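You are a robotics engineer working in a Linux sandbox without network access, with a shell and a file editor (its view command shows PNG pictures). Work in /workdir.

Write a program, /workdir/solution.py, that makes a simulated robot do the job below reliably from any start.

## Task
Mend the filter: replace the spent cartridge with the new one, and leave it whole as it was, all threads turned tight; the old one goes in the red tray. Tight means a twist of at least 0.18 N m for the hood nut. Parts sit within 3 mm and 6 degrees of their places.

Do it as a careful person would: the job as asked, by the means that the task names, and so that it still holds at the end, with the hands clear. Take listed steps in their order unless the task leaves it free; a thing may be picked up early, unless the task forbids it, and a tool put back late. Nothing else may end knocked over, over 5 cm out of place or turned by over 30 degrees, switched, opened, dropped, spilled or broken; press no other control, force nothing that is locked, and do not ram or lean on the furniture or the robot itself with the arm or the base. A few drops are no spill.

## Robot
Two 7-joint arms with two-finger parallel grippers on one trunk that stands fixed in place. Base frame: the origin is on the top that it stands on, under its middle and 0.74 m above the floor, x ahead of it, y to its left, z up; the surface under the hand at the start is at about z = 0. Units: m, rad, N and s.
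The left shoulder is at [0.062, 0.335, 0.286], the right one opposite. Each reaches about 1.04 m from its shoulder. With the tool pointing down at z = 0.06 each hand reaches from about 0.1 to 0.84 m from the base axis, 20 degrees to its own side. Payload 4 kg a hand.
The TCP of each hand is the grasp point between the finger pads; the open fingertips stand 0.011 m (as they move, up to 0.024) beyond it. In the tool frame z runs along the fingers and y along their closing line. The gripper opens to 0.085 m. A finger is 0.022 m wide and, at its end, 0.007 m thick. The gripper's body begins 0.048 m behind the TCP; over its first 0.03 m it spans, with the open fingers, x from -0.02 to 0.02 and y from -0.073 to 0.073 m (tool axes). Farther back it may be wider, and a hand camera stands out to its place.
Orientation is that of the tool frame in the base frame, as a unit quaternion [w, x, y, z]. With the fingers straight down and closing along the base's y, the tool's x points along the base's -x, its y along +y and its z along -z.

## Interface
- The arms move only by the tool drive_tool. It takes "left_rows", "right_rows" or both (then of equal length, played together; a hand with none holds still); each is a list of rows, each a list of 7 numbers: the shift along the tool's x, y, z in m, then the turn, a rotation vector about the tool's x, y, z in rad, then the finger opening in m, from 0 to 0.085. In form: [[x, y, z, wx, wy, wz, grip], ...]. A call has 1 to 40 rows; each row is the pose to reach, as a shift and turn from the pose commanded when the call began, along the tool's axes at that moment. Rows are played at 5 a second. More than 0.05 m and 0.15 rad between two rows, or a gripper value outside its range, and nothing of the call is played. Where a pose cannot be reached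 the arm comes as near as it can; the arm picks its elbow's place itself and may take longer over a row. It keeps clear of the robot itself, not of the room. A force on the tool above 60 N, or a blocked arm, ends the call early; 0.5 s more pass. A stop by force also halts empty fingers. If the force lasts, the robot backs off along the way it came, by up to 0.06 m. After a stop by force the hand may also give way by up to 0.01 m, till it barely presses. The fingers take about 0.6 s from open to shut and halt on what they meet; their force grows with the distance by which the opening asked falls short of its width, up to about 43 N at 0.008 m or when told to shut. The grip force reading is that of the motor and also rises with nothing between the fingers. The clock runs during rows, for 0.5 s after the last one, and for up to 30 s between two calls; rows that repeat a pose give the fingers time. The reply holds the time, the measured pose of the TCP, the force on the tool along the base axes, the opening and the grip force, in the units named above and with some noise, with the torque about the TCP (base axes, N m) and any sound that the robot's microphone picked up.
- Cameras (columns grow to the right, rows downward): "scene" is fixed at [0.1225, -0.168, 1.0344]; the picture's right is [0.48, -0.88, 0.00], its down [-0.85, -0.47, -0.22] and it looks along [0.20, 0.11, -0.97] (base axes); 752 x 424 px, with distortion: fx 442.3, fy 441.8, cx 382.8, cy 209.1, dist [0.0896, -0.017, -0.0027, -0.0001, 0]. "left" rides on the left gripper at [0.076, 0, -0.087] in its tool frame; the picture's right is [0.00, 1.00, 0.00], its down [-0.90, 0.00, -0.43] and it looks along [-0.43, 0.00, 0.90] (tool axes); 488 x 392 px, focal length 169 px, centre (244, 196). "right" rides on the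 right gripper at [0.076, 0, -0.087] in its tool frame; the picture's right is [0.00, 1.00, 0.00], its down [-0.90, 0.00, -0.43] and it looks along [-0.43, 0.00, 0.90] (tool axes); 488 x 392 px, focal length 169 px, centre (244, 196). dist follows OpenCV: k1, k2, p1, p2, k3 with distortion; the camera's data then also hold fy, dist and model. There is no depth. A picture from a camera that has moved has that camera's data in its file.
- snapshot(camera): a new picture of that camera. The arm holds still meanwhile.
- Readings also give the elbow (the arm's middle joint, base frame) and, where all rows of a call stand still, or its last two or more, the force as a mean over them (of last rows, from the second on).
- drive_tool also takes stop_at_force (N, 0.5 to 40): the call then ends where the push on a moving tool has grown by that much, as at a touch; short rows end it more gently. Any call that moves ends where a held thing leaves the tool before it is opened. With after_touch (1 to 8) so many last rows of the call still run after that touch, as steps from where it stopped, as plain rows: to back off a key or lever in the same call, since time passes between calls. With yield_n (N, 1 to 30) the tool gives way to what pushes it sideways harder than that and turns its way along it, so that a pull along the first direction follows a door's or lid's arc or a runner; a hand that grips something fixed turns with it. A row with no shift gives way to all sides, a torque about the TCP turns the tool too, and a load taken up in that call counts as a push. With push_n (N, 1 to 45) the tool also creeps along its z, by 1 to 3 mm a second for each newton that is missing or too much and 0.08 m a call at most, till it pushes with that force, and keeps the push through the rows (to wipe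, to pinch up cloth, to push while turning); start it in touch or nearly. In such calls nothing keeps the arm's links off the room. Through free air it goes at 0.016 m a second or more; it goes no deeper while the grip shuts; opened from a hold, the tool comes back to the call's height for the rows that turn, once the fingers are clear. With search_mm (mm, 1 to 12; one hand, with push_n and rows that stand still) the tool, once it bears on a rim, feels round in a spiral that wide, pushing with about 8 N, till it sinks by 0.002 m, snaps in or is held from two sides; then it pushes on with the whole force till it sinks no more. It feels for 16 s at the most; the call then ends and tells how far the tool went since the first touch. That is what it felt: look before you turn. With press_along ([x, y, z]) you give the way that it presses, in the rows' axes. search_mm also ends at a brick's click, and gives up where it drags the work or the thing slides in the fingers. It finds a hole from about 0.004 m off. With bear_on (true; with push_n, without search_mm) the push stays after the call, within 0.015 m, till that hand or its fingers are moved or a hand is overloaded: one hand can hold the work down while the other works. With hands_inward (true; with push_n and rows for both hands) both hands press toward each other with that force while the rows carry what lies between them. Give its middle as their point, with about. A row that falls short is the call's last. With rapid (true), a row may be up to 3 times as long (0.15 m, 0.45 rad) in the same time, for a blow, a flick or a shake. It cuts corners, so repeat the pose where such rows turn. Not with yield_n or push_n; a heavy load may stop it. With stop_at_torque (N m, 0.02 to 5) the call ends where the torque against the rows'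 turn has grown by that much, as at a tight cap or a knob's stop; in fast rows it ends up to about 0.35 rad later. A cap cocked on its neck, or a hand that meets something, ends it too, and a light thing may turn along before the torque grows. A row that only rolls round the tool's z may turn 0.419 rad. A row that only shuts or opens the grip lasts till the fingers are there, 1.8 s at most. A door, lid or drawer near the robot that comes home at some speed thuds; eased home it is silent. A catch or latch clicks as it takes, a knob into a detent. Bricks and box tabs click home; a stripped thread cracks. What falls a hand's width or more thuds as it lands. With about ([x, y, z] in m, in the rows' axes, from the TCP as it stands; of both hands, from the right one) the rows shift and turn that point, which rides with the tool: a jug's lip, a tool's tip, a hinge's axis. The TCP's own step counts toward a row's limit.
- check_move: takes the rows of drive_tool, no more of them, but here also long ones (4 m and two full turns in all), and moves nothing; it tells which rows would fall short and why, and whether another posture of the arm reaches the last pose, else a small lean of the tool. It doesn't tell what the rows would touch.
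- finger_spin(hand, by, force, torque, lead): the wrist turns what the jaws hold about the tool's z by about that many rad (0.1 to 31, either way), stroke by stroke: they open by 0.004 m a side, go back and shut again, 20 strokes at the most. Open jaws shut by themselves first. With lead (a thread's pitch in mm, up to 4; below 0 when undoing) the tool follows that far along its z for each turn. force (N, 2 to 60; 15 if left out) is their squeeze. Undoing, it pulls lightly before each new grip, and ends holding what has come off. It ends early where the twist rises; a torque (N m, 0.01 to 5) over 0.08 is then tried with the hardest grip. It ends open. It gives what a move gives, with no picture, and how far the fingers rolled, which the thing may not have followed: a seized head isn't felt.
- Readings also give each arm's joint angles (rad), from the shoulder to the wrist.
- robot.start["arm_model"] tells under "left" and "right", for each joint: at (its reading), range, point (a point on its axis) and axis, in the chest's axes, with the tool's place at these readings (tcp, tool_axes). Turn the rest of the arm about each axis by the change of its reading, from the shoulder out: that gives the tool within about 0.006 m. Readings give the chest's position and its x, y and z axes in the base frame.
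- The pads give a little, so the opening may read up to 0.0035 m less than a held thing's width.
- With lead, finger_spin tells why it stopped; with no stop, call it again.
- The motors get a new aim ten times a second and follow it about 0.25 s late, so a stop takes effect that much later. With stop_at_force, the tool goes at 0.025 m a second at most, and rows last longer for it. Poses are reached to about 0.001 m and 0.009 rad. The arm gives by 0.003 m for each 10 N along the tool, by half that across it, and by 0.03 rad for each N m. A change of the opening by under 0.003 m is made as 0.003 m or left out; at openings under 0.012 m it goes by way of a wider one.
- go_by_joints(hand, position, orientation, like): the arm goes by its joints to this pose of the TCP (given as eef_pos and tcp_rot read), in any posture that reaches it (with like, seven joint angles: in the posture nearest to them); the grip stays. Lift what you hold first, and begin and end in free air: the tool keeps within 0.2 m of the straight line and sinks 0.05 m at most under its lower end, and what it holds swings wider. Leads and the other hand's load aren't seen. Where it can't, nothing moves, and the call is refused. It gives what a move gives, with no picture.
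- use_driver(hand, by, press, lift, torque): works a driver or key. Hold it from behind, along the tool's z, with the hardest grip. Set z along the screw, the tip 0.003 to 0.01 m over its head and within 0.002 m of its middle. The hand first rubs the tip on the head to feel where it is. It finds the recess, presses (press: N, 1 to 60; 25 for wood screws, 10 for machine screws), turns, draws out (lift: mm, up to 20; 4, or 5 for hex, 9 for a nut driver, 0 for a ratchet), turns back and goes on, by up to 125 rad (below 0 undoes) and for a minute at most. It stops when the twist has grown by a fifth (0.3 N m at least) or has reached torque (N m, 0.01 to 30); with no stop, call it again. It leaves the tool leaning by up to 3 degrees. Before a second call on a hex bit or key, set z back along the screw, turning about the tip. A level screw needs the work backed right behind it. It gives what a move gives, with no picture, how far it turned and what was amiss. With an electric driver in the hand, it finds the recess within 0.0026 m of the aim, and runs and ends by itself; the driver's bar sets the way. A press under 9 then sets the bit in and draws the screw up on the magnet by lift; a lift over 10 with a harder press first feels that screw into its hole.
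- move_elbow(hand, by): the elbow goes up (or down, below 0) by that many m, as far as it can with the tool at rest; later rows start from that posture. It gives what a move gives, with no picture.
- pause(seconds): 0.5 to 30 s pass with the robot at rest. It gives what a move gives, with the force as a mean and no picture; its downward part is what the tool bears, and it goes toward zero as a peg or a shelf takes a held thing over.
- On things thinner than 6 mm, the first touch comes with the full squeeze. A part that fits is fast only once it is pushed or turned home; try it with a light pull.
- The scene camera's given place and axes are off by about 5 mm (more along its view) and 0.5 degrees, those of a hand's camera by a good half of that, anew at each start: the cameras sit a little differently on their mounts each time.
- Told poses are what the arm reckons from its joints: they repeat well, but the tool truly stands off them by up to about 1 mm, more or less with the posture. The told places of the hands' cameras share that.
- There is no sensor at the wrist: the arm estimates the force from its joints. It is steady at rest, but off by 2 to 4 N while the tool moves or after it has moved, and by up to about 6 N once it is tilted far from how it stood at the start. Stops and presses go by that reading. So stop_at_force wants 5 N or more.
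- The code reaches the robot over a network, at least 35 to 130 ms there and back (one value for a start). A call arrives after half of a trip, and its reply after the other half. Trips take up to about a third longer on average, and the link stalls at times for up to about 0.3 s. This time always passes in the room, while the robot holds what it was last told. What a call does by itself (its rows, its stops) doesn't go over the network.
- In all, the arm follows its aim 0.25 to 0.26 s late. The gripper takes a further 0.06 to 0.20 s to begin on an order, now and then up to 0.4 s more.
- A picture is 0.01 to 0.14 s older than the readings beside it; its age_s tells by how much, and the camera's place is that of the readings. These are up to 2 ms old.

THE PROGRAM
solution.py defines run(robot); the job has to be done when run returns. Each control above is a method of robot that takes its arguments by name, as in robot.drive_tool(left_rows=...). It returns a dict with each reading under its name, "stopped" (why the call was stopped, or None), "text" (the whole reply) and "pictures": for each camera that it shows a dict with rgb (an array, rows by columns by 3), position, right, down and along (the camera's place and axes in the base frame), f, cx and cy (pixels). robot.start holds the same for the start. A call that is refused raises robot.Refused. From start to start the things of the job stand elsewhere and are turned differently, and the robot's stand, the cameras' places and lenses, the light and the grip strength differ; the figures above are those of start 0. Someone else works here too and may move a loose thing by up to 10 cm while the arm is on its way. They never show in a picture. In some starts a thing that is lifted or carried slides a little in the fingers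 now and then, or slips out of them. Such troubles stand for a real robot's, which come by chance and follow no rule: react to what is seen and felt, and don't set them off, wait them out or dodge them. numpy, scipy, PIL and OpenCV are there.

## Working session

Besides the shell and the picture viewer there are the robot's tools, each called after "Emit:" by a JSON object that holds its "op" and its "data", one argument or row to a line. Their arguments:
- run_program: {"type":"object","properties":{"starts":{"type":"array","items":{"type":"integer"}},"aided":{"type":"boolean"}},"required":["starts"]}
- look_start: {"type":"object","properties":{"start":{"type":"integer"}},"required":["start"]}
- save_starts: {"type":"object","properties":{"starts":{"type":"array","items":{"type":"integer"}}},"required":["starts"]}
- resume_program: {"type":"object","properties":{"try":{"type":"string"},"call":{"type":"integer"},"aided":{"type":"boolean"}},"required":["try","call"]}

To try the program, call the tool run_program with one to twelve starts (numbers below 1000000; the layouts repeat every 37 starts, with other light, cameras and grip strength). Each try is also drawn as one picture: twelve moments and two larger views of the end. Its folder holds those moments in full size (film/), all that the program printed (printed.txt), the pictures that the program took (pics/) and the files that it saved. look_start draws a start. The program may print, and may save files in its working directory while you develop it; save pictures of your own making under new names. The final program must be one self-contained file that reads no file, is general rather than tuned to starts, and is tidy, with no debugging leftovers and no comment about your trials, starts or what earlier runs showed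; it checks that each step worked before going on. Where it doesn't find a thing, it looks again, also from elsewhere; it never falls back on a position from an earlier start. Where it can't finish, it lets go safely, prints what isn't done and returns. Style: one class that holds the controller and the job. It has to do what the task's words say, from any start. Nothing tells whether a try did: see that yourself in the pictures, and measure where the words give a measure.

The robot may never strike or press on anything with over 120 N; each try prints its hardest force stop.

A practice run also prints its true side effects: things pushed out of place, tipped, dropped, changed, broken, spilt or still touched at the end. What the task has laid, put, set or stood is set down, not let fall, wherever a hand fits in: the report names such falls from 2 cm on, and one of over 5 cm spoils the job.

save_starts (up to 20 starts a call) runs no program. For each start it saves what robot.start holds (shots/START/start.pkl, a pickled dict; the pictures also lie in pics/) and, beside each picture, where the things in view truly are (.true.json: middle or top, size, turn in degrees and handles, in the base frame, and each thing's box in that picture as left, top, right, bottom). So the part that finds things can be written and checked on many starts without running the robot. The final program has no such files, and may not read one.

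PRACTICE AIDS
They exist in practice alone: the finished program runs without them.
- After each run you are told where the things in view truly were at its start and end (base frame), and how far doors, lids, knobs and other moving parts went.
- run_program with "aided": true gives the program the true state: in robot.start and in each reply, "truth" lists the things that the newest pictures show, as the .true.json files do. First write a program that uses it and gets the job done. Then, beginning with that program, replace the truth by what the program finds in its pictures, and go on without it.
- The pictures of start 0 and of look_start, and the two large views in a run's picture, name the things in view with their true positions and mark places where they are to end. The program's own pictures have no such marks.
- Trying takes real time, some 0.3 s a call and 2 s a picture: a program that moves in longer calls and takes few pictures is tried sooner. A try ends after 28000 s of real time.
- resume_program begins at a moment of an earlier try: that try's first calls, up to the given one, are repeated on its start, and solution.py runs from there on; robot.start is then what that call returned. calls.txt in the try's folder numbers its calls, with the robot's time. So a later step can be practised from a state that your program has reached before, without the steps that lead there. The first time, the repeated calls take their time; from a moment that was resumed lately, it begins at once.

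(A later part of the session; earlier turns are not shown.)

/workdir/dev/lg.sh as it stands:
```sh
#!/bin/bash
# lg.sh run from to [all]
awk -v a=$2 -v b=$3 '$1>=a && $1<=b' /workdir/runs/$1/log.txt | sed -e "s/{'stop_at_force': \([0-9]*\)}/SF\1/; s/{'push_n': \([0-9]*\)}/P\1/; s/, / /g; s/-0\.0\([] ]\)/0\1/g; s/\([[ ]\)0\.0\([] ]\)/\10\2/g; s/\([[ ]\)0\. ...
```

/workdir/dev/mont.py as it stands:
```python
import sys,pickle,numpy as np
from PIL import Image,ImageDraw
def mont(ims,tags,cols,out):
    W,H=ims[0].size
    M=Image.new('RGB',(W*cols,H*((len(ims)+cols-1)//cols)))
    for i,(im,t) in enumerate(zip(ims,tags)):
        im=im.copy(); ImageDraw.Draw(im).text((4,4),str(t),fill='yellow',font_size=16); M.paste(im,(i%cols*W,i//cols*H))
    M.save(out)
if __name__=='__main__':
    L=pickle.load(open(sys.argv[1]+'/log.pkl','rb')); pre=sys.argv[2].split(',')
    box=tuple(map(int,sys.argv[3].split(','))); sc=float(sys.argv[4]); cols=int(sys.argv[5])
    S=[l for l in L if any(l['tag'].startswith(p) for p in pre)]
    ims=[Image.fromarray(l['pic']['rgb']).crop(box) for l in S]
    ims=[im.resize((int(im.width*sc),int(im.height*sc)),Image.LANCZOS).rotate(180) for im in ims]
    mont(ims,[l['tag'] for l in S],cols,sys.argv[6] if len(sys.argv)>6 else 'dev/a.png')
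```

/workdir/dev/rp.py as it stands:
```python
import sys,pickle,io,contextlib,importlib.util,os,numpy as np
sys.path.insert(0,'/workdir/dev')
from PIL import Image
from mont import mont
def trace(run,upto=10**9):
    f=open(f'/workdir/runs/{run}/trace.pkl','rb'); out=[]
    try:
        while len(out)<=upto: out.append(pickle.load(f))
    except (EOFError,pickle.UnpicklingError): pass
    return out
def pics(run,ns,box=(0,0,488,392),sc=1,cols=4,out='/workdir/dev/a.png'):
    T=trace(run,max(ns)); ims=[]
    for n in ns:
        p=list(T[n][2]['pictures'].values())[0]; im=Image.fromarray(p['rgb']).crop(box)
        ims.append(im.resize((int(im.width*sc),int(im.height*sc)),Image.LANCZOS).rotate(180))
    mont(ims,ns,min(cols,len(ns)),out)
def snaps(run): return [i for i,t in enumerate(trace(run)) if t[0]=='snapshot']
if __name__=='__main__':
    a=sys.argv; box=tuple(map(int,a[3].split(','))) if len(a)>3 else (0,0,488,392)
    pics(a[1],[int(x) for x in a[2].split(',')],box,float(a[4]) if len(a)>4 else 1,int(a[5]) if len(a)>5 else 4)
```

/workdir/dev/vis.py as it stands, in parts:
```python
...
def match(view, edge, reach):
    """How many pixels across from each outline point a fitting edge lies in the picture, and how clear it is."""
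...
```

Emit:
{"op": "run_program", "data": {
  "starts": [111,112,113,114,115,116,118,119,120,121,122,123],
  "aided": true
}}

```text
start 111: the program ran to its end; ended at 851 s after 529 calls; force stops 0; side effects: none; picture: runs/030_start111/film.png
truly, at the start (base frame, m): filter tub middle [0.236, -0.107, 0.033], turned -54.0 degrees; new cartridge middle [0.376, -0.126, 0.028], turned 65.0 degrees; fan hood middle [0.236, -0.107, 0.066], turned -54.0 degrees; hood nut middle [0.202, -0.06, 0.072], turned -54.0 degrees; hood nut middle [0.27, -0.154, 0.072], turned -54.0 degrees; red tray top [0.31, 0.127, 0.004], turned -102.0 degrees; extruder cover middle [0.39, -0.495, 0.007], turned -84.0 degrees; extruder body middle [0.38, -0.595, 0.011], turned -98.0 degrees; fume filter leaflet middle [0.619, -0.176, 0.133], turned -91.0 degrees; tension lever middle [0.27, -0.529, 0.007], turned -80.0 degrees; extruder leaflet middle [0.609, -0.73, 0.133], turned -90.0 degrees; pivot bush middle [0.28, -0.62, 0.008], turned -90.0 degrees; scrap tray middle [0.31, 0.127, 0.013], turned -102.0 degrees
truly, at the end (base frame, m): filter tub middle [0.236, -0.107, 0.033], turned -54.0 degrees; fan hood middle [0.234, -0.107, 0.066], turned -54.0 degrees; hood nut middle [0.202, -0.06, 0.072], turned 87.0 degrees; hood nut middle [0.269, -0.154, 0.072], turned 74.0 degrees; spent cartridge middle [0.311, 0.131, 0.032], turned -12.0 degrees; scrap tray middle [0.31, 0.127, 0.013], turned -102.0 degrees; pivot bush middle [0.28, -0.62, 0.008], turned -90.0 degrees; tension lever middle [0.27, -0.529, 0.007], turned -80.0 degrees; extruder body middle [0.38, -0.595, 0.011], turned -98.0 degrees; fume filter leaflet middle [0.619, -0.176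, 0.133], turned -91.0 degrees; extruder cover middle [0.39, -0.495, 0.007], turned -84.0 degrees; idler bearing middle [0.28, -0.84, 0.004], turned -90.0 degrees
A nut is tight; the twist on it read 0.35 N m.
A nut is tight; the twist on it read 0.31 N m.
The filter is mended.

start 112: the program ran to its end; ended at 877 s after 571 calls; force stops 0; side effects: none; picture: runs/030_start112/film.png
truly, at the start (base frame, m): filter tub middle [0.276, -0.043, 0.033], turned -100.0 degrees; new cartridge middle [0.244, -0.188, 0.028], turned -177.0 degrees; fan hood middle [0.276, -0.043, 0.066], turned -100.0 degrees; hood nut middle [0.286, 0.015, 0.072], turned -100.0 degrees; hood nut middle [0.266, -0.1, 0.072], turned -100.0 degrees; red tray top [0.288, 0.148, 0.004], turned -18.0 degrees; fume filter leaflet middle [0.614, 0.05, 0.133], turned -87.0 degrees; scrap tray middle [0.288, 0.148, 0.013], turned -18.0 degrees; extruder cover middle [0.39, -0.395, 0.007], turned -84.0 degrees; extruder body middle [0.38, -0.495, 0.011], turned -98.0 degrees; tension lever middle [0.27, -0.429, 0.007], turned -80.0 degrees; pivot bush middle [0.28, -0.52, 0.008], turned -90.0 degrees; extruder leaflet middle [0.609, -0.63, 0.133], turned -90.0 degrees
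truly, at the end (base frame, m): filter tub middle [0.277, -0.043, 0.033], turned -100.0 degrees; fan hood middle [0.276, -0.043, 0.066], turned -99.0 degrees; hood nut middle [0.286, 0.014, 0.072], turned 56.0 degrees; hood nut middle [0.267, -0.1, 0.072], turned 69.0 degrees; spent cartridge middle [0.288, 0.149, 0.032], turned -18.0 degrees; red tray top [0.288, 0.148, 0.004], turned -18.0 degrees; scrap tray middle [0.288, 0.148, 0.013], turned -18.0 degrees; pivot bush middle [0.28, -0.52, 0.008], turned -90.0 degrees; tension lever middle [0.27, -0.429, 0.007], turned -80.0 degrees; extruder body middle [0.38, -0.495, 0.011], turned -98.0 degrees; fume filter leaflet middle [0.614, 0.05, 0.133], turned -87.0 degrees; extruder cover middle [0.39, -0.395, 0.007], turned -84.0 degrees; feed knob middle [0.355, -0.73, 0.007], turned 90.0 degrees; idler bearing middle [0.28, -0.74, 0.004], turned -90.0 degrees; extruder leaflet middle [0.609, -0.63, 0.133], turned -90.0 degrees; drive gear middle [0.28, -0.8, 0.007], turned 90.0 degrees
A nut is tight; the twist on it read 0.41 N m.
A nut is tight; the twist on it read 0.51 N m.
The filter is mended.

start 113: the program ran to its end; ended at 1423 s after 792 calls; force stops 0; side effects: none; picture: runs/030_start113/film.png
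truly, at the start (base frame, m): filter tub middle [0.343, -0.03, 0.033], turned -35.0 degrees; new cartridge middle [0.288, -0.183, 0.028], turned 171.0 degrees; fan hood middle [0.343, -0.03, 0.066], turned -35.0 degrees; hood nut middle [0.296, 0.003, 0.072], turned -35.0 degrees; hood nut middle [0.391, -0.063, 0.072], turned -35.0 degrees; red tray top [0.274, 0.157, 0.004], turned -106.0 degrees; fume filter leaflet middle [0.542, 0.056, 0.133], turned -91.0 degrees; scrap tray middle [0.274, 0.157, 0.013], turned -106.0 degrees; extruder cover middle [0.34, -0.445, 0.007], turned -84.0 degrees; extruder body middle [0.33, -0.545, 0.011], turned -98.0 degrees
truly, at the end (base frame, m): filter tub middle [0.343, -0.03, 0.033], turned -35.0 degrees; fan hood middle [0.343, -0.03, 0.066], turned -35.0 degrees; hood nut middle [0.296, 0.004, 0.072], turned 123.0 degrees; hood nut middle [0.391, -0.063, 0.072], turned -56.0 degrees; spent cartridge middle [0.276, 0.159, 0.032], turned -15.0 degrees; red tray top [0.274, 0.157, 0.004], turned -106.0 degrees; fume filter leaflet middle [0.542, 0.056, 0.133], turned -91.0 degrees; scrap tray middle [0.274, 0.157, 0.013], turned -106.0 degrees; pivot bush middle [0.23, -0.57, 0.008], turned -90.0 degrees; tension lever middle [0.22, -0.479, 0.007], turned -80.0 degrees; extruder body middle [0.33, -0.545, 0.011], turned -98.0 degrees; idler bearing middle [0.23, -0.79, 0.004], turned -90.0 degrees; extruder cover middle [0.34, -0.445, 0.007], turned -84.0 degrees; feed knob middle [0.305, -0.78, 0.007], turned 90.0 degrees; drive gear middle [0.23, -0.85, 0.007], turned 90.0 degrees
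While trying to take the hood off: the hood slipped out of the fingers
While trying to put the first nut on: the nut isn't seen where it should be
While trying to put the first nut on: the nut no longer stands where it stood
While trying to put the first nut on: the nut slipped out of the fingers
A nut is tight; the twist on it read 0.31 N m.
A nut is tight; the twist on it read 0.35 N m.
The filter is mended.

start 114: the program ran to its end; ended at 855 s after 531 calls; force stops 0; side effects: none; picture: runs/030_start114/film.png
truly, at the start (base frame, m): filter tub middle [0.3, 0.004, 0.033], turned -116.0 degrees; new cartridge middle [0.425, -0.162, 0.028], turned 88.0 degrees; fan hood middle [0.3, 0.004, 0.066], turned -116.0 degrees; hood nut middle [0.326, 0.056, 0.072], turned -116.0 degrees; hood nut middle [0.275, -0.048, 0.072], turned -116.0 degrees; red tray top [0.39, 0.21, 0.004], turned -64.0 degrees; scrap tray middle [0.39, 0.21, 0.013], turned -64.0 degrees; fume filter leaflet middle [0.596, 0.038, 0.133], turned -94.0 degrees; extruder cover middle [0.39, -0.395, 0.007], turned -84.0 degrees; tension lever middle [0.27, -0.429, 0.007], turned -80.0 degrees
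truly, at the end (base frame, m): filter tub middle [0.3, 0.004, 0.033], turned -116.0 degrees; fan hood middle [0.3, 0.004, 0.066], turned -116.0 degrees; hood nut middle [0.325, 0.057, 0.072], turned 47.0 degrees; hood nut middle [0.275, -0.048, 0.072], turned 80.0 degrees; spent cartridge middle [0.392, 0.208, 0.032], turned -153.0 degrees; red tray top [0.39, 0.21, 0.004], turned -64.0 degrees; scrap tray middle [0.39, 0.21, 0.013], turned -64.0 degrees; fume filter leaflet middle [0.596, 0.038, 0.133], turned -94.0 degrees; pivot bush middle [0.28, -0.52, 0.008], turned -90.0 degrees; extruder body middle [0.38, -0.495, 0.011], turned -98.0 degrees; tension lever middle [0.27, -0.429, 0.007], turned -80.0 degrees; extruder cover middle [0.39, -0.395, 0.007], turned -84.0 degrees; feed knob middle [0.355, -0.73, 0.007], turned 90.0 degrees; idler bearing middle [0.28, -0.74, 0.004], turned -90.0 degrees; extruder leaflet middle [0.609, -0.63, 0.133], turned -90.0 degrees
A nut is tight; the twist on it read 0.51 N m.
A nut is tight; the twist on it read 0.32 N m.
The filter is mended.

start 115: the program ran to its end; ended at 861 s after 517 calls; force stops 0; side effects: none; picture: runs/030_start115/film.png
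truly, at the start (base frame, m): filter tub middle [0.405, -0.064, 0.033], turned -70.0 degrees; new cartridge middle [0.275, -0.05, 0.028], turned 80.0 degrees; fan hood middle [0.405, -0.064, 0.066], turned -70.0 degrees; hood nut middle [0.385, -0.009, 0.072], turned -70.0 degrees; hood nut middle [0.425, -0.118, 0.072], turned -70.0 degrees; red tray top [0.199, 0.108, 0.004], turned 55.0 degrees; extruder cover middle [0.39, -0.395, 0.007], turned -84.0 degrees; fume filter leaflet middle [0.611, -0.088, 0.133], turned -92.0 degrees; extruder body middle [0.38, -0.495, 0.011], turned -98.0 degrees; tension lever middle [0.27, -0.429, 0.007], turned -80.0 degrees; scrap tray middle [0.199, 0.108, 0.013], turned 55.0 degrees; pivot bush middle [0.28, -0.52, 0.008], turned -90.0 degrees; extruder leaflet middle [0.609, -0.63, 0.133], turned -90.0 degrees
truly, at the end (base frame, m): filter tub middle [0.406, -0.062, 0.033], turned -69.0 degrees; fan hood middle [0.405, -0.062, 0.066], turned -69.0 degrees; hood nut middle [0.385, -0.008, 0.072], turned 84.0 degrees; hood nut middle [0.426, -0.116, 0.072], turned 70.0 degrees; spent cartridge middle [0.202, 0.109, 0.032], turned -35.0 degrees; red tray top [0.199, 0.108, 0.004], turned 55.0 degrees; fume filter leaflet middle [0.611, -0.088, 0.133], turned -92.0 degrees; scrap tray middle [0.199, 0.108, 0.013], turned 55.0 degrees; pivot bush middle [0.28, -0.52, 0.008], turned -90.0 degrees; tension lever middle [0.27, -0.429, 0.007], turned -80.0 degrees; extruder body middle [0.38, -0.495, 0.011], turned -98.0 degrees; extruder cover middle [0.39, -0.395, 0.007], turned -84.0 degrees; idler bearing middle [0.28, -0.74, 0.004], turned -90.0 degrees; feed knob middle [0.355, -0.73, 0.007], turned 90.0 degrees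; drive gear middle [0.28, -0.8, 0.007], turned 90.0 degrees; hex screwdriver middle [0.393, -0.881, 0.076], turned -90.0 degrees
A nut is tight; the twist on it read 0.32 N m.
A nut is tight; the twist on it read 0.41 N m.
The filter is mended.

start 116: the program ran to its end; ended at 886 s after 546 calls; force stops 0; side effects: none; picture: runs/030_start116/film.png
truly, at the start (base frame, m): filter tub middle [0.344, -0.091, 0.033], turned -126.0 degrees; new cartridge middle [0.209, -0.19, 0.028], turned 64.0 degrees; fan hood middle [0.344, -0.091, 0.066], turned -126.0 degrees; hood nut middle [0.378, -0.044, 0.072], turned -126.0 degrees; hood nut middle [0.31, -0.138, 0.072], turned -126.0 degrees; red tray top [0.325, 0.133, 0.004], turned -67.0 degrees; fume filter leaflet middle [0.596, -0.101, 0.133], turned -98.0 degrees; scrap tray middle [0.325, 0.133, 0.013], turned -67.0 degrees; extruder cover middle [0.39, -0.495, 0.007], turned -84.0 degrees; extruder body middle [0.38, -0.595, 0.011], turned -98.0 degrees; tension lever middle [0.27, -0.529, 0.007], turned -80.0 degrees
truly, at the end (base frame, m): filter tub middle [0.345, -0.091, 0.033], turned -126.0 degrees; fan hood middle [0.345, -0.092, 0.066], turned -126.0 degrees; hood nut middle [0.379, -0.044, 0.072], turned 78.0 degrees; hood nut middle [0.311, -0.138, 0.072], turned 62.0 degrees; spent cartridge middle [0.326, 0.131, 0.032], turned -158.0 degrees; fume filter leaflet middle [0.596, -0.101, 0.133], turned -98.0 degrees; scrap tray middle [0.325, 0.133, 0.013], turned -67.0 degrees; tension lever middle [0.27, -0.529, 0.007], turned -80.0 degrees; pivot bush middle [0.28, -0.62, 0.008], turned -90.0 degrees; extruder body middle [0.38, -0.595, 0.011], turned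 -98.0 degrees; extruder cover middle [0.39, -0.495, 0.007], turned -84.0 degrees
A nut is tight; the twist on it read 0.55 N m.
A nut is tight; the twist on it read 0.38 N m.
The filter is mended.

start 118: the program ran to its end; ended at 919 s after 551 calls; force stops 0; side effects: none; picture: runs/030_start118/film.png
truly, at the start (base frame, m): filter tub middle [0.493, 0.383, 0.033], turned -113.0 degrees; new cartridge middle [0.599, 0.311, 0.028], turned 9.0 degrees; fan hood middle [0.493, 0.383, 0.066], turned -113.0 degrees; hood nut middle [0.515, 0.436, 0.072], turned -113.0 degrees; hood nut middle [0.47, 0.329, 0.072], turned -113.0 degrees; red tray top [0.723, 0.468, 0.004], turned -146.0 degrees; extruder cover middle [0.35, 0.081, 0.007], turned -129.0 degrees; extruder body middle [0.272, 0.018, 0.011], turned -143.0 degrees; tension lever middle [0.241, 0.142, 0.007], turned -125.0 degrees; pivot bush middle [0.184, 0.071, 0.008], turned -135.0 degrees; extruder leaflet middle [0.338, -0.24, 0.133], turned -135.0 degrees; fume filter leaflet middle [0.733, 0.149, 0.133], turned -138.0 degrees; scrap tray middle [0.723, 0.468, 0.013], turned -146.0 degrees
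truly, at the end (base frame, m): filter tub middle [0.493, 0.382, 0.033], turned -113.0 degrees; fan hood middle [0.493, 0.383, 0.066], turned -113.0 degrees; hood nut middle [0.515, 0.436, 0.072], turned 130.0 degrees; hood nut middle [0.47, 0.329, 0.072], turned -33.0 degrees; spent cartridge middle [0.726, 0.469, 0.032], turned -57.0 degrees; red tray top [0.723, 0.468, 0.004], turned -146.0 degrees; extruder leaflet middle [0.338, -0.24, 0.133], turned -135.0 degrees; scrap tray middle [0.723, 0.468, 0.013], turned -146.0 degrees; fume filter leaflet middle [0.733, 0.149, 0.133], turned -138.0 degrees; extruder body middle [0.272, 0.018, 0.011], turned -143.0 degrees; hex screwdriver middle [0.008, -0.265, 0.076], turned -135.0 degrees; feed knob middle [0.088, -0.131, 0.007], turned 45.0 degrees; extruder cover middle [0.35, 0.081, 0.007], turned -129.0 degrees; pivot bush middle [0.184, 0.071, 0.008], turned -135.0 degrees; tension lever middle [0.241, 0.142, 0.007], turned -125.0 degrees; cap screw middle [0.043, -0.233, 0.022], turned 45.0 degrees
While trying to put the hood on: the hood slipped out of the fingers
A nut is tight; the twist on it read 0.36 N m.
A nut is tight; the twist on it read 0.42 N m.
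The filter is mended.

start 119: the program ran to its end; ended at 845 s after 541 calls; force stops 0; side effects: none; picture: runs/030_start119/film.png
truly, at the start (base frame, m): filter tub middle [0.219, -0.092, 0.033], turned -128.0 degrees; new cartridge middle [0.366, 0.02, 0.028], turned 117.0 degrees; fan hood middle [0.219, -0.092, 0.066], turned -128.0 degrees; hood nut middle [0.255, -0.047, 0.072], turned -128.0 degrees; hood nut middle [0.183, -0.138, 0.072], turned -128.0 degrees; red tray top [0.277, 0.168, 0.004], turned -99.0 degrees; fume filter leaflet middle [0.538, -0.104, 0.133], turned -83.0 degrees; extruder cover middle [0.34, -0.445, 0.007], turned -84.0 degrees; extruder body middle [0.33, -0.545, 0.011], turned -98.0 degrees; tension lever middle [0.22, -0.479, 0.007], turned -80.0 degrees; scrap tray middle [0.277, 0.168, 0.013], turned -99.0 degrees
truly, at the end (base frame, m): filter tub middle [0.219, -0.093, 0.033], turned -129.0 degrees; fan hood middle [0.22, -0.093, 0.066], turned -129.0 degrees; hood nut middle [0.256, -0.047, 0.072], turned 37.0 degrees; hood nut middle [0.183, -0.138, 0.072], turned 38.0 degrees; spent cartridge middle [0.277, 0.171, 0.032], turned -8.0 degrees; red tray top [0.277, 0.168, 0.004], turned -99.0 degrees; fume filter leaflet middle [0.538, -0.104, 0.133], turned -83.0 degrees; scrap tray middle [0.277, 0.168, 0.013], turned -99.0 degrees; pivot bush middle [0.23, -0.57, 0.008], turned -90.0 degrees; extruder body middle [0.33, -0.545, 0.011], turned -98.0 degrees; tension lever middle [0.22, -0.479, 0.007], turned -80.0 degrees; extruder cover middle [0.34, -0.445, 0.007], turned -84.0 degrees; feed knob middle [0.305, -0.78, 0.007], turned 90.0 degrees; idler bearing middle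 [0.23, -0.79, 0.004], turned -90.0 degrees; extruder leaflet middle [0.559, -0.68, 0.133], turned -90.0 degrees
A nut is tight; the twist on it read 0.32 N m.
A nut is tight; the twist on it read 0.29 N m.
The filter is mended.

start 120: the program ran to its end; ended at 827 s after 519 calls; force stops 0; side effects: none; picture: runs/030_start120/film.png
truly, at the start (base frame, m): filter tub middle [0.55, 0.532, 0.033], turned -163.0 degrees; new cartridge middle [0.526, 0.287, 0.028], turned -44.0 degrees; fan hood middle [0.55, 0.532, 0.066], turned -163.0 degrees; hood nut middle [0.605, 0.549, 0.072], turned -163.0 degrees; hood nut middle [0.494, 0.516, 0.072], turned -163.0 degrees; red tray top [0.745, 0.673, 0.004], turned -125.0 degrees; extruder leaflet middle [0.409, -0.169, 0.133], turned -135.0 degrees; extruder body middle [0.343, 0.088, 0.011], turned -143.0 degrees; extruder cover middle [0.421, 0.152, 0.007], turned -129.0 degrees; pivot bush middle [0.255, 0.141, 0.008], turned -135.0 degrees; tension lever middle [0.312, 0.213, 0.007], turned -125.0 degrees; feed knob middle [0.159, -0.06, 0.007], turned 45.0 degrees; cap screw middle [0.138, -0.138, 0.022], turned 45.0 degrees
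truly, at the end (base frame, m): filter tub middle [0.548, 0.531, 0.033], turned -163.0 degrees; fan hood middle [0.549, 0.532, 0.066], turned -163.0 degrees; hood nut middle [0.604, 0.548, 0.072], turned -67.0 degrees; hood nut middle [0.493, 0.514, 0.072], turned -22.0 degrees; spent cartridge middle [0.734, 0.666, 0.032], turned -126.0 degrees; red tray top [0.745, 0.673, 0.004], turned -125.0 degrees; extruder leaflet middle [0.409, -0.169, 0.133], turned -135.0 degrees; scrap tray middle [0.745, 0.673, 0.013], turned -125.0 degrees; extruder body middle [0.343, 0.088, 0.011], turned -143.0 degrees; extruder cover middle [0.421, 0.152, 0.007], turned -129.0 degrees; pivot bush middle [0.255, 0.141, 0.008], turned -135.0 degrees; tension lever middle [0.312, 0.213, 0.007], turned -125.0 degrees; feed knob middle [0.159, -0.06, 0.007], turned 45.0 degrees; fume filter leaflet middle [0.817, 0.255, 0.133], turned -137.0 degrees; cap screw middle [0.138, -0.138, 0.022], turned 45.0 degrees
A nut is tight; the twist on it read 0.30 N m.
A nut is tight; the twist on it read 0.43 N m.
The filter is mended.

start 121: the program ran to its end; ended at 907 s after 539 calls; force stops 0; side effects: none; picture: runs/030_start121/film.png
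truly, at the start (base frame, m): filter tub middle [0.601, 0.371, 0.033], turned -139.0 degrees; new cartridge middle [0.452, 0.28, 0.028], turned 150.0 degrees; fan hood middle [0.601, 0.371, 0.066], turned -139.0 degrees; hood nut middle [0.644, 0.41, 0.072], turned -139.0 degrees; hood nut middle [0.557, 0.333, 0.072], turned -139.0 degrees; red tray top [0.725, 0.507, 0.004], turned -124.0 degrees; extruder cover middle [0.35, 0.081, 0.007], turned -129.0 degrees; extruder leaflet middle [0.338, -0.24, 0.133], turned -135.0 degrees; extruder body middle [0.272, 0.018, 0.011], turned -143.0 degrees; tension lever middle [0.241, 0.142, 0.007], turned -125.0 degrees; pivot bush middle [0.184, 0.071, 0.008], turned -135.0 degrees; scrap tray middle [0.725, 0.507, 0.013], turned -124.0 degrees
truly, at the end (base frame, m): filter tub middle [0.601, 0.371, 0.033], turned -139.0 degrees; fan hood middle [0.601, 0.372, 0.066], turned -139.0 degrees; hood nut middle [0.645, 0.409, 0.072], turned -52.0 degrees; hood nut middle [0.558, 0.333, 0.072], turned -55.0 degrees; spent cartridge middle [0.728, 0.506, 0.032], turned -122.0 degrees; red tray top [0.726, 0.507, 0.004], turned -124.0 degrees; fume filter leaflet middle [0.79, 0.275, 0.133], turned -132.0 degrees; scrap tray middle [0.726, 0.507, 0.013], turned -124.0 degrees; extruder leaflet middle [0.338, -0.24, 0.133], turned -135.0 degrees; extruder body middle [0.272, 0.018, 0.011], turned -143.0 degrees; feed knob middle [0.088, -0.131, 0.007], turned 45.0 degrees; cap screw middle [0.067, -0.209, 0.022], turned 45.0 degrees; pivot bush middle [0.184, 0.071, 0.008], turned -135.0 degrees; cap screw middle [0.043, -0.233, 0.022], turned 45.0 degrees; extruder cover middle [0.35, 0.081, 0.007], turned -129.0 degrees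; idler bearing middle [0.028, -0.085, 0.004], turned -135.0 degrees
While trying to put the spent cartridge in the tray: the spent cartridge slipped out of the fingers
While trying to put the new cartridge in: the new cartridge has been moved
A nut is tight; the twist on it read 0.33 N m.
A nut is tight; the twist on it read 0.45 N m.
The filter is mended.

start 122: the program ran to its end; ended at 857 s after 537 calls; force stops 0; side effects: none; picture: runs/030_start122/film.png
truly, at the start (base frame, m): filter tub middle [0.473, 0.049, 0.033], turned -9.0 degrees; new cartridge middle [0.46, -0.075, 0.028], turned -36.0 degrees; fan hood middle [0.473, 0.049, 0.066], turned -9.0 degrees; hood nut middle [0.416, 0.058, 0.072], turned -9.0 degrees; hood nut middle [0.531, 0.04, 0.072], turned -9.0 degrees; red tray top [0.179, 0.076, 0.004], turned 26.0 degrees; fume filter leaflet middle [0.536, 0.273, 0.133], turned -5.0 degrees; scrap tray middle [0.179, 0.076, 0.013], turned 26.0 degrees
truly, at the end (base frame, m): filter tub middle [0.473, 0.049, 0.033], turned -9.0 degrees; new cartridge middle [0.474, 0.052, 0.036], turned -9.0 degrees; fan hood middle [0.472, 0.049, 0.066], turned -8.0 degrees; hood nut middle [0.416, 0.058, 0.072], turned 159.0 degrees; hood nut middle [0.53, 0.04, 0.072], turned 167.0 degrees; spent cartridge middle [0.176, 0.074, 0.032], turned 104.0 degrees; red tray top [0.179, 0.076, 0.004], turned 26.0 degrees; fume filter leaflet middle [0.536, 0.273, 0.133], turned -5.0 degrees; scrap tray middle [0.179, 0.076, 0.013], turned 26.0 degrees; extruder cover middle [0.795, 0.09, 0.007], turned 6.0 degrees; tension lever middle [0.829, -0.03, 0.007], turned 10.0 degrees
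A nut is tight; the twist on it read 0.31 N m.
A nut is tight; the twist on it read 0.39 N m.
The filter is mended.

start 123: the program ran to its end; ended at 830 s after 506 calls; force stops 0; side effects: none; picture: runs/030_start123/film.png
truly, at the start (base frame, m): filter tub middle [0.192, -0.136, 0.033], turned -117.0 degrees; new cartridge middle [0.216, 0.023, 0.028], turned 114.0 degrees; fan hood middle [0.192, -0.136, 0.066], turned -117.0 degrees; hood nut middle [0.219, -0.084, 0.072], turned -117.0 degrees; hood nut middle [0.166, -0.187, 0.072], turned -117.0 degrees; red tray top [0.188, 0.187, 0.004], turned -115.0 degrees; fume filter leaflet middle [0.448, -0.143, 0.133], turned -94.0 degrees; extruder leaflet middle [0.459, -0.68, 0.133], turned -90.0 degrees; scrap tray middle [0.188, 0.187, 0.013], turned -115.0 degrees; extruder cover middle [0.24, -0.445, 0.007], turned -84.0 degrees; extruder body middle [0.23, -0.545, 0.011], turned -98.0 degrees
truly, at the end (base frame, m): filter tub middle [0.193, -0.136, 0.033], turned -118.0 degrees; fan hood middle [0.194, -0.136, 0.066], turned -118.0 degrees; hood nut middle [0.22, -0.084, 0.072], turned 28.0 degrees; hood nut middle [0.166, -0.187, 0.073], turned 85.0 degrees; spent cartridge middle [0.198, 0.178, 0.032], turned -25.0 degrees; red tray top [0.188, 0.187, 0.004], turned -115.0 degrees; fume filter leaflet middle [0.448, -0.143, 0.133], turned -94.0 degrees; extruder leaflet middle [0.459, -0.68, 0.133], turned -90.0 degrees; extruder cover middle [0.24, -0.445, 0.007], turned -84.0 degrees; scrap tray middle [0.188, 0.187, 0.013], turned -115.0 degrees; tension lever middle [0.12, -0.479, 0.007], turned -80.0 degrees; extruder body middle [0.23, -0.545, 0.011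], turned -98.0 degrees
A nut is tight; the twist on it read 0.46 N m.
A nut is tight; the twist on it read 0.30 N m.
The filter is mended.
```

```bash
cd /workdir && cat dev/turns.py && python dev/turns.py 030; grep -n "STEP\|TROUBLE" runs/030_start123/log.txt | cut -c1-120 | tail -7
```

```text
import sys,re,glob,ast
for f in sorted(glob.glob('/workdir/runs/%s_start*/log.txt'%sys.argv[1])):
    out=[]; on=False; j=None
    for l in open(f):
        if ' STEP ' in l:
            if on: out.append('%.2f %s'%(tot/6.2832,' '.join(T[-7:])))
            on='tighten' in l; tot=0; T=[]
        m=re.search(r' \. [lr] \d+ (\[.*?\]) (.*?) ?->.* w (\S+) .* T (\S+) j7 (\S+)',l)
        if m and on:
            row=ast.literal_eval(m[1])
            if row[6]<.022 and row[5]>0: tot+=row[5]; T.append(m[4].replace('0.','.'))
            elif T and T[-1][0]!='(' and row[6]>.03: T.append('(%s)'%m[4].replace('0.','.'))
    print(f.split('/')[-2],' | '.join(out))
030_start111 6.25 .12 .16 .35 (.08) -.04 .48 (.13) | 6.15 .4 (.17) .33 .09 -.03 .42 (.11)
030_start112 6.15 (-.02) .18 .14 .49 (.21) .41 (.0) | 6.39 .0 .28 (.0) -.09 .17 .33 (-.18)
030_start113 6.22 .12 .17 .11 .21 .19 .37 (.06) | 6.09 .16 .21 .29 (.11) .35 .46 (.11)
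030_start114 6.19 -.04 .09 .1 .19 (-.05) .42 (-.09) | 6.05 .02 -.16 -.09 .09 (-.12) .18 (-.14)
030_start115 6.22 .12 .05 -.05 .29 .16 .39 (.07) | 6.05 .25 .38 (.15) .42 (.14) .43 (.02)
030_start116 6.22 -.01 .21 .3 .21 .33 .59 (.04) | 6.19 (.15) .38 (.18) .44 (.21) .48 (.1)
030_start118 6.15 (.05) .03 .13 .3 (.09) .38 (.02) | 6.05 .04 .2 .32 (.08) .15 .4 (-.02)
030_start119 6.15 .21 (.16) .17 .24 .34 .45 (.13) | 6.25 .42 .41 (.18) .45 (.21) .38 (.09)
030_start120 6.25 -.05 .05 .3 (.06) .0 .09 (-.21) | 6.09 .01 -.03 -.07 (-.12) .0 .34 (-.09)
030_start121 6.12 .11 .19 (.12) .31 .3 .39 (.06) | 6.12 .18 .27 (.29) .15 .21 .58 (.13)
030_start122 6.19 (-.14) -.09 -.08 -.05 .05 .17 (-.14) | 6.22 .07 .23 (-.04) -.14 .11 .29 (-.1)
030_start123 6.29 .3 (.05) .17 .11 .09 .52 (.06) | 5.95 -.09 .1 -.12 -.12 .03 .23 (-.07)
223:204 400.2 STEP put the hood on @920/33
251:225 429.3 STEP put the first nut on @968/35
279:246 456.7 STEP tighten the first nut @1043/37
406:372 630.2 STEP put the second nut on @1572/59
434:393 656.1 STEP tighten the second nut @1627/62
525:483 797.8 STEP set the filter straight @2030/79
543:500 824.5 STEP check the result @2083/82
```

```bash
cd /workdir && W=170 dev/lg.sh 030_start123 425 506 all | grep -v "spot 0 True" | cut -c1-150 | sed -e 's/@[0-9/]*//' | tail -62
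```

```text
425 727.0 . l 2 [-.0004 .0007 -.0013 .0018 .0009 .0056 .0378] -> [.1671 -.1924 .1046] w .0385 g .1 F [-.3 .8 .1] T -.1 j7 -1.848 
426 728.2 . l 1 [0 0 0 0 0 0 .021] -> [.1672 -.1925 .1045] w .0241 g 19.5 F [-.6 -.2 -.3] T -.03 j7 -1.841 
427 732.7 . l 16 [0 0 .002 0 0 4.7124 .021] -> [.1669 -.1926 .1044] w .0241 g 19.6 F [-3.1 1.1 4.4] T .1 j7 1.806 
428 738.1 . l 13 [0 0 0 0 0 -4.7244 .0378] -> [.1673 -.1926 .1025] w .0385 g 0 F [-.2 .1 1.4] T -.03 j7 -1.855 
429 738.1 gauge tub [180.9 -134.7 33.0] -102.6 tilt0.0 f0.71 ERR [.9 1.3 0] yaw -103.0 tilt 0 
430 739.4 . l 2 [.0008 .0007 -.0017 0 0 .0075 .0378] -> [.1684 -.1927 .1042] w .0385 g 0 F [-.6 .4 .5] T -.12 j7 -1.85 
431 740.8 . l 1 [0 0 0 0 0 0 .021] -> [.1683 -.1927 .1041] w .0241 g 18.9 F [-2.1 -1.9 0] T .06 j7 -1.85 
432 745.3 . l 16 [0 0 .002 0 0 4.7124 .021] -> [.1681 -.193 .1041] w .0241 g 18.9 F [.1 .2 3.6] T -.07 j7 1.803 
433 750.2 . l 13 [0 0 0 0 0 -4.718 .0378] -> [.1682 -.1926 .1029] w .0385 g .1 F [.5 -.3 1.0] T -.15 j7 -1.861 
434 750.2 gauge tub [181.5 -134.9 33.0] -102.4 tilt0.0 f0.71 ERR [.5 1.1 0] yaw -103.0 tilt 0 
435 751.5 . l 2 [.0011 .0006 .0006 .0039 -.001 .0003 .0378] -> [.1691 -.1918 .1019] w .0385 g .1 F [-.7 .1 .7] T 0 j7 -1.854 
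436 752.5 . l 1 [0 0 0 0 0 0 .021] -> [.1691 -.192 .1021] w .0241 g 19.2 F [-.5 .7 .6] T -.12 j7 -1.847 
437 753.7 . l 1 [0 0 0 0 0 0 0] -> [.1691 -.192 .1021] w .0241 g 32.8 F [-.5 .7 .6] T -.12 j7 -1.847 
438 754.5 . l 1 [0 0 0 0 0 0 0] P16 -> [.1691 -.192 .1021] w .0241 g 33.0 F [-1.5 4.2 11.6] T -.12 j7 -1.847 
439 755.7 . l 3 [0 0 0 0 0 .21 0] P16 -> [.1692 -.1923 .102] w .0241 g 33.1 F [-2.7 6.1 16.1] T -.03 j7 -1.677 
441 757.6 . l 3 [0 0 0 0 0 .21 0] P16 -> [.1692 -.1925 .1018] w .0241 g 32.7 F [-2.0 6.5 15.2] T .04 j7 -1.499 
443 759.4 . l 3 [0 0 0 0 0 .21 0] P16 -> [.1693 -.1926 .1018] w .0241 g 32.9 F [-1.0 3.0 15.5] T -.11 j7 -1.321 
445 761.3 . l 3 [0 0 0 0 0 .21 0] P16 -> [.1693 -.1928 .1018] w .0241 g 32.9 F [-2.1 3.9 15.3] T -.04 j7 -1.148 
447 763.1 . l 3 [0 0 0 0 0 .21 0] P16 -> [.1693 -.193 .1018] w .0241 g 33.1 F [-2.3 3.2 14.6] T .03 j7 -.976 
449 765.0 . l 3 [0 0 0 0 0 .21 0] P16 -> [.1694 -.193 .102] w .0241 g 33.1 F [-1.8 3.1 15.3] T -.04 j7 -.799 
451 766.8 . l 3 [0 0 0 0 0 .21 0] P16 -> [.1694 -.1932 .102] w .0241 g 33.1 F [-2.7 3.3 15.5] T .04 j7 -.627 
453 768.7 . l 3 [0 0 0 0 0 .21 0] P16 -> [.1693 -.1933 .102] w .0241 g 33.0 F [-1.8 3.1 16.5] T .09 j7 -.459 
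455 770.6 . l 3 [0 0 0 0 0 .21 0] P16 -> [.1692 -.1934 .1019] w .0241 g 32.9 F [-2.7 4.1 15.6] T -.17 j7 -.288 
457 772.4 . l 3 [0 0 0 0 0 .21 0] P16 -> [.1691 -.1935 .1019] w .0241 g 33.0 F [-2.3 3.5 16.5] T .02 j7 -.113 
459 774.2 . l 3 [0 0 0 0 0 .21 0] P16 -> [.169 -.1934 .102] w .0241 g 32.8 F [-1.7 3.4 15.7] T -.06 j7 .054 
461 776.1 . l 3 [0 0 0 0 0 .21 0] P16 -> [.1688 -.1935 .102] w .0241 g 33.5 F [-2.6 2.7 15.9] T -.07 j7 .225 
463 778.0 . l 3 [0 0 0 0 0 .21 0] P16 -> [.1687 -.1935 .102] w .0241 g 33.6 F [-1.8 2.8 16.0] T -.09 j7 .394 
465 780.0 . l 3 [0 0 0 0 0 .21 0] P16 -> [.1686 -.1935 .102] w .0241 g 32.7 F [-2.2 4.3 16.6] T -.02 j7 .569 
467 782.0 . l 3 [0 0 0 0 0 .21 0] P16 -> [.1686 -.1935 .102] w .0241 g 33.1 F [-2.5 3.7 17.9] T 0 j7 .737 
469 783.8 . l 3 [0 0 0 0 0 .21 0] P16 -> [.1685 -.1935 .102] w .0241 g 32.5 F [-1.6 3.4 18.1] T -.09 j7 .908 
471 785.8 . l 3 [0 0 0 0 0 .21 0] P16 -> [.1684 -.1933 .1018] w .0241 g 32.8 F [-3.2 3.7 18.4] T .1 j7 1.079 
473 787.9 . l 3 [0 0 0 0 0 .21 0] P16 -> [.1684 -.1934 .1018] w .0241 g 32.5 F [-3.0 4.3 16.9] T -.12 j7 1.25 
475 789.8 . l 3 [0 0 0 0 0 .21 0] P16 -> [.1684 -.1934 .1018] w .0241 g 32.2 F [-2.5 3.1 18.0] T -.12 j7 1.426 
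477 791.5 . l 3 [0 0 0 0 0 .21 0] P16 -> [.1685 -.1933 .1018] w .0241 g 33.3 F [-2.3 3.4 17.0] T .03 j7 1.59 
479 793.4 . l 3 [0 0 0 0 0 .21 0] P16 -> [.1685 -.1932 .1017] w .0241 g 32.8 F [-3.4 1.5 16.6] T .23 j7 1.761 
481 795.6 . l 1 [0 0 0 0 0 0 .0378] -> [.1685 -.1932 .1017] w .0381 g 0 F [-.6 -1.2 1.2] T -.07 j7 1.765 
482 796.4 . l 1 [0 0 -.008 0 0 0 .0378] -> [.1694 -.1922 .1007] w .0381 g 0 F [-.9 -1.0 1.7] T -.01 j7 1.768 
483 797.8 . l 4 [.0002 .0001 -.039 0 0 0 .0378] -> [.1693 -.1915 .1401] w .0381 g 0 F [.1 -1.0 -.2] T -.11 j7 1.785 
483 797.8 STEP set the filter straight 
484 802.5 . l 21 [.0023 .0494 .0003 .0062 .0031 -2.7827 .0378] -> [.1808 -.1438 .1398] w .0381 g 0 F [-.5 -.2 .6] T -.07 j7 -.545 
485 803.9 . l 4 [-.0029 -.0068 0 -.0003 -.0001 -.4178 .0378] -> [.1823 -.1367 .1398] w .0381 g .1 F [-.7 -1.2 .6] T -.01 j7 -.874 
487 807.9 . l 13 [0 -.0001 -.0003 .0004 -.0005 1.573 .082] -> [.1823 -.1365 .1401] w .0823 g 0 F [.3 .4 .6] T .03 j7 .443 
489 810.8 . l 8 [-.0002 -.0001 .0332 -.0017 .0002 -.0021 .082] SF10 -> [.1825 -.1364 .1065] w .0823 g .2 F [.7 .1 2.2] T .04 j7 .436 
490 810.8 gauge tub [181.6 -135.7 33.0] -102.5 tilt0.0 f0.67 ERR [.6 1.3 0] yaw -103.0 tilt 0 
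491 813.3 . l 8 [.0001 -.0001 .0349 -.0017 .0002 -.0027 .082] SF10 -> [.1828 -.1361 .0716] w .0823 g .1 F [.5 -.4 2.6] T -.09 j7 .431 
492 813.3 gauge tub [181.9 -135.5 33.0] -102.7 tilt0.0 f0.82 ERR [.9 1.5 0] yaw -103.0 tilt 0 
493 814.6 . l 2 [0 .0002 .0002 .0005 .0004 .0023 .082] -> [.1828 -.1362 .0718] w .0823 g .1 F [.5 -.3 2.6] T -.09 j7 .431 
494 816.3 . l 1 [0 0 0 0 0 0 .054] -> [.1826 -.1356 .0719] w .0619 g 33.2 F [.8 .1 3.2] T .06 j7 .431 
495 816.3 gauge tub [181.7 -135.1 33.0] -102.6 tilt0.0 f0.78 ERR [.7 1.9 0] yaw -103.0 tilt 0 
496 818.6 . l 7 [-.0034 -.0107 -.0002 .0003 -.0019 .2537 .054] SF15 -> [.1941 -.1352 .0721] w .0619 g 33.1 F [.1 .8 -.5] T -.06 j7 .668 
497 819.6 . l 1 [0 0 0 0 0 0 .0779] -> [.1942 -.1355 .0722] w .0784 g 0 F [-.3 .9 -.8] T -.17 j7 .67 
498 821.3 . l 6 [.0001 -.0002 -.0677 -.0039 -.0012 .0007 .0779] -> [.1938 -.1356 .1401] w .0784 g .2 F [.5 .7 -.4] T -.08 j7 .677 
499 824.5 . l 13 [.0008 .0017 .0001 .0037 .006 -1.5715 .0779] -> [.1924 -.1356 .1397] w .0784 g 0 F [-.3 .1 .6] T -.03 j7 -.658 
500 824.5 STEP check the result 
501 826.2 . l 2 [.0009 -.0004 -.0004 -.0004 .0007 .0031 .0779] -> [.1934 -.1354 .1396] w .0784 g 0 F [-.9 0 .8] T -.06 j7 -.654 
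503 826.2 seat True hood [194.0 -134.7 66.0] 62.5 tilt0.0 f0.81 ERR [0 1.3 0] yaw -118.0 tilt 0 
504 826.2 seat True nut [220.0 -83.0 72.5] 62.6 tilt0.0 f0.82 ERR [0 1.0 .5] yaw 28.0 tilt 0 
505 826.2 seat True nut [166.6 -186.0 72.5] 62.6 tilt0.0 f0.90 ERR [.6 1.0 -.5] yaw 85.0 tilt 0 
506 830.4 . l 3 [0 -.0002 -.08 .0046 -.0033 -.0035 .0779] -> [.1938 -.1355 .2207] w .0784 g 0 F [-.9 -.2 -.9] T -.07 j7 -.689 
```

```bash
cd /workdir && cat > dev/t33.py <<'EOF'
"""nut's true height and true turn relative to the tub during the last steps of tightening"""
import sys,re,glob; sys.path.insert(0,'/workdir/dev')
from rp import trace
import numpy as np
for run in sorted(x.split('/')[-1] for p in sys.argv[1:] for x in glob.glob('/workdir/runs/'+p) if '_start' in x):
    T=trace(run); steps=[(int(m[1]),m[2]) for l in open(f'/workdir/runs/{run}/log.txt') for m in [re.match(r'(\d+) \S+ STEP (.*) @',l)] if m]
    for (a,name),(b,_) in zip(steps,steps[1:]):
        if 'tighten' not in name: continue
        out=[]; r=None
        for n in range(a+1,b+1):
            k,kw,rep=T[n]
            if k=='drive_tool':
                h='left' if 'left_rows' in kw else 'right'; row=kw[h+'_rows'][-1]
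                if r is not None and row[6]>.03 and last[6]==0: out.append('(%.2f j%d)'%(r[h+'_wrist_torque'][2]-rep[h+'_wrist_torque'][2], round(1e3*(rep[h+'_joint angles'][6]-r[h+'_joint angles'][6]))))
                r=rep; last=row
            elif k=='snapshot' and r is not None:
                th=rep['truth']; th=th['things'] if isinstance(th,dict) else th
                nuts=[x for x in th if x['name']=='hood nut']; tub=[x for x in th if x['name']=='filter tub']
                if not nuts or not tub: continue
                x=min(nuts,key=lambda x:np.linalg.norm(np.array(x['centre'][:2])-r[h+'_eef_pos'][:2]))
                out.append('%d:%d'%(round(x['centre'][2]*1e3)-70,(x['yaw']-tub[0]['yaw'])%360))
        print(run[4:].replace('start',''),' '.join(out[-13:]))
EOF
python dev/t33.py '030_*' '029_*'
```

```text
17 3:113 3:100 2:88 2:76 (0.02 j0) 2:76 2:70 2:57 2:46 (0.21 j0) 2:46 2:34 (0.31 j2)
17 (0.03 j0) 3:54 3:43 3:31 3:20 3:11 3:6 3:6 3:354 2:343 2:331 2:320 (0.32 j2)
20 3:109 2:97 (0.13 j0) 2:97 2:90 2:77 2:66 2:54 (0.20 j2) 2:54 2:46 2:37 (0.33 j6)
20 3:292 3:280 3:268 3:256 3:244 2:232 2:220 (-0.07 j-2) 2:220 2:214 2:203 2:192 (0.41 j6)
21 (0.09 j0) 2:200 2:193 (0.12 j0) 2:193 2:192 2:183 (0.26 j3) 2:183 2:182 2:182 2:173 (0.37 j5)
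21 3:241 3:229 3:217 2:205 2:193 (0.19 j2) 2:194 2:187 (0.25 j1) 2:187 2:186 2:176 (0.36 j3)
23 3:309 3:297 3:285 2:274 2:262 (-0.07 j-1) 2:261 2:254 2:242 2:230 2:220 2:210 (0.37 j1)
23 3:269 3:257 3:245 3:233 3:221 3:210 3:200 3:200 (-0.04 j0) 3:200 3:197 2:185 (0.44 j2)
24 3:238 3:227 3:215 2:202 (0.06 j-1) 3:202 2:196 2:183 2:172 2:160 2:151 2:141 (0.29 j3)
24 3:257 3:245 3:233 3:221 3:209 3:197 3:185 2:173 2:161 (0.25 j4) 2:161 2:156 (0.37 j3)
26 (0.11 j1) 2:52 2:45 2:34 (0.26 j2) 2:33 2:30 2:30 2:23 (0.13 j2) 2:23 2:18 (0.43 j3)
26 3:313 3:301 3:289 3:277 3:265 3:253 3:241 3:229 3:217 3:205 2:193 2:181 (0.33 j2)
31 3:205 2:193 2:181 2:169 2:157 2:148 (0.23 j1) 2:148 2:147 2:147 2:141 2:131 (0.41 j5)
31 3:221 3:209 3:197 2:185 2:173 (0.26 j0) 2:173 2:167 (0.26 j4) 2:167 2:167 2:157 (0.50 j3)
32 (0.01 j-2) 2:125 2:120 2:108 2:97 2:88 (0.16 j3) 2:87 2:84 (0.28 j3) 2:83 2:83 (0.20 j5)
32 3:144 3:132 (0.14 j3) 3:132 3:126 2:115 (0.20 j2) 2:115 2:106 2:106 2:103 2:92 (0.43 j4)
33 3:320 3:309 3:296 3:284 2:272 2:261 (-0.01 j-2) 2:260 2:253 2:241 2:229 2:218 (0.30 j1)
33 (0.00 j0) 2:210 2:203 2:192 2:184 (0.20 j3) 2:184 2:181 2:181 2:181 2:176 2:175 (0.40 j6)
34 2:133 (0.13 j5) 2:133 2:127 (0.25 j4) 2:127 2:127 2:118 (0.23 j2) 2:118 2:119 2:119 (0.29 j1)
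34 3:189 3:177 3:165 3:153 (0.02 j2) 3:153 2:141 2:129 2:118 2:117 2:117 2:116 (0.37 j2)
36 3:175 3:163 3:151 2:139 2:127 (0.03 j-2) 2:127 2:118 2:107 2:96 2:85 2:75 (0.40 j1)
36 3:244 3:232 3:220 3:208 2:196 2:184 (0.23 j2) 2:184 2:173 (0.24 j1) 2:173 2:168 (0.32 j3)
6 3:250 3:239 2:226 2:214 2:202 (0.04 j-1) 2:202 2:195 2:184 (0.21 j2) 2:184 2:172 (0.30 j2)
6 3:305 3:293 3:281 3:269 3:257 3:245 2:233 2:221 (0.10 j-1) 2:221 2:210 2:199 (0.32 j3)
111 3:188 (-0.01 j-2) 2:188 2:179 2:167 2:155 2:144 2:134 (0.27 j4) 2:133 2:133 2:128 (0.35 j2)
111 3:218 3:207 3:195 3:183 3:171 2:164 (0.23 j0) 2:163 2:152 2:150 2:150 2:142 (0.31 j4)
112 3:233 2:221 2:209 2:197 (0.01 j-3) 2:197 2:190 2:178 2:166 (0.28 j2) 2:166 2:156 (0.41 j2)
112 2:178 2:177 2:177 (0.25 j2) 2:177 2:177 2:177 (0.28 j2) 2:177 2:177 2:177 2:169 (0.51 j3)
113 3:77 3:65 3:53 2:42 (0.01 j0) 3:42 2:35 2:24 2:13 2:0 2:349 2:339 (0.31 j3)
113 3:260 3:248 3:236 3:224 3:212 3:200 2:188 2:176 (0.18 j2) 2:176 2:170 2:159 (0.35 j2)
114 2:235 2:223 2:211 (0.01 j0) 2:211 2:204 2:192 2:181 2:171 (0.24 j3) 2:171 2:163 (0.51 j5)
114 3:296 3:284 3:272 3:260 3:248 3:237 3:225 3:212 2:201 (0.21 j8) 2:201 2:195 (0.32 j5)
115 3:240 3:228 3:216 3:204 (-0.03 j-2) 3:204 2:197 2:185 2:173 2:162 2:150 2:139 (0.32 j3)
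115 3:231 3:218 3:207 3:195 2:183 2:171 (0.23 j2) 2:171 2:159 (0.28 j1) 2:159 2:154 (0.41 j4)
116 3:303 3:291 2:279 2:267 (0.03 j0) 2:267 2:258 2:247 2:235 2:225 2:215 2:205 (0.55 j7)
116 3:212 2:206 2:197 (0.28 j3) 2:196 2:193 (0.20 j0) 2:193 2:190 (0.23 j2) 2:191 2:187 (0.38 j5)
118 3:316 2:304 2:292 2:281 (0.07 j0) 2:280 2:273 2:262 2:251 (0.21 j4) 2:251 2:242 (0.36 j4)
118 3:185 3:173 3:161 3:149 3:137 3:125 3:113 3:102 (0.24 j1) 3:101 2:90 2:80 (0.42 j1)
119 3:264 3:253 3:242 2:230 2:218 2:206 (0.05 j0) 2:206 2:198 2:187 2:176 2:166 (0.32 j2)
119 2:177 (0.23 j2) 2:177 2:176 2:176 2:172 (0.23 j2) 2:172 2:168 (0.24 j3) 2:168 3:167 (0.29 j2)
120 2:151 (0.06 j-1) 2:151 2:143 2:131 2:120 2:108 2:99 (0.24 j4) 2:99 2:99 2:94 (0.30 j2)
120 3:241 3:229 3:217 3:205 3:193 2:181 2:169 2:157 (0.05 j2) 2:157 2:151 2:141 (0.43 j3)
121 3:183 3:172 3:160 3:148 2:136 2:125 2:112 (0.07 j0) 2:111 2:105 2:94 2:84 (0.33 j3)
121 3:185 3:173 3:161 3:149 3:137 3:124 2:112 (-0.02 j-2) 2:112 2:106 2:95 2:84 (0.45 j2)
122 3:262 3:251 3:239 3:239 2:227 (0.11 j1) 3:227 2:222 2:210 2:198 2:186 2:176 (0.31 j-3)
122 (0.19 j-2) 2:193 2:187 (0.22 j-3) 2:187 2:186 2:176 (0.27 j-3) 2:176 2:175 2:175 2:168 (0.39 j-6)
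123 (0.08 j-2) 2:196 2:184 2:172 2:160 2:152 (0.25 j2) 2:152 2:151 2:151 2:151 2:146 (0.46 j3)
123 3:331 3:319 3:307 3:295 3:283 3:271 3:259 3:247 3:235 3:223 3:211 3:200 (0.30 j4)
```

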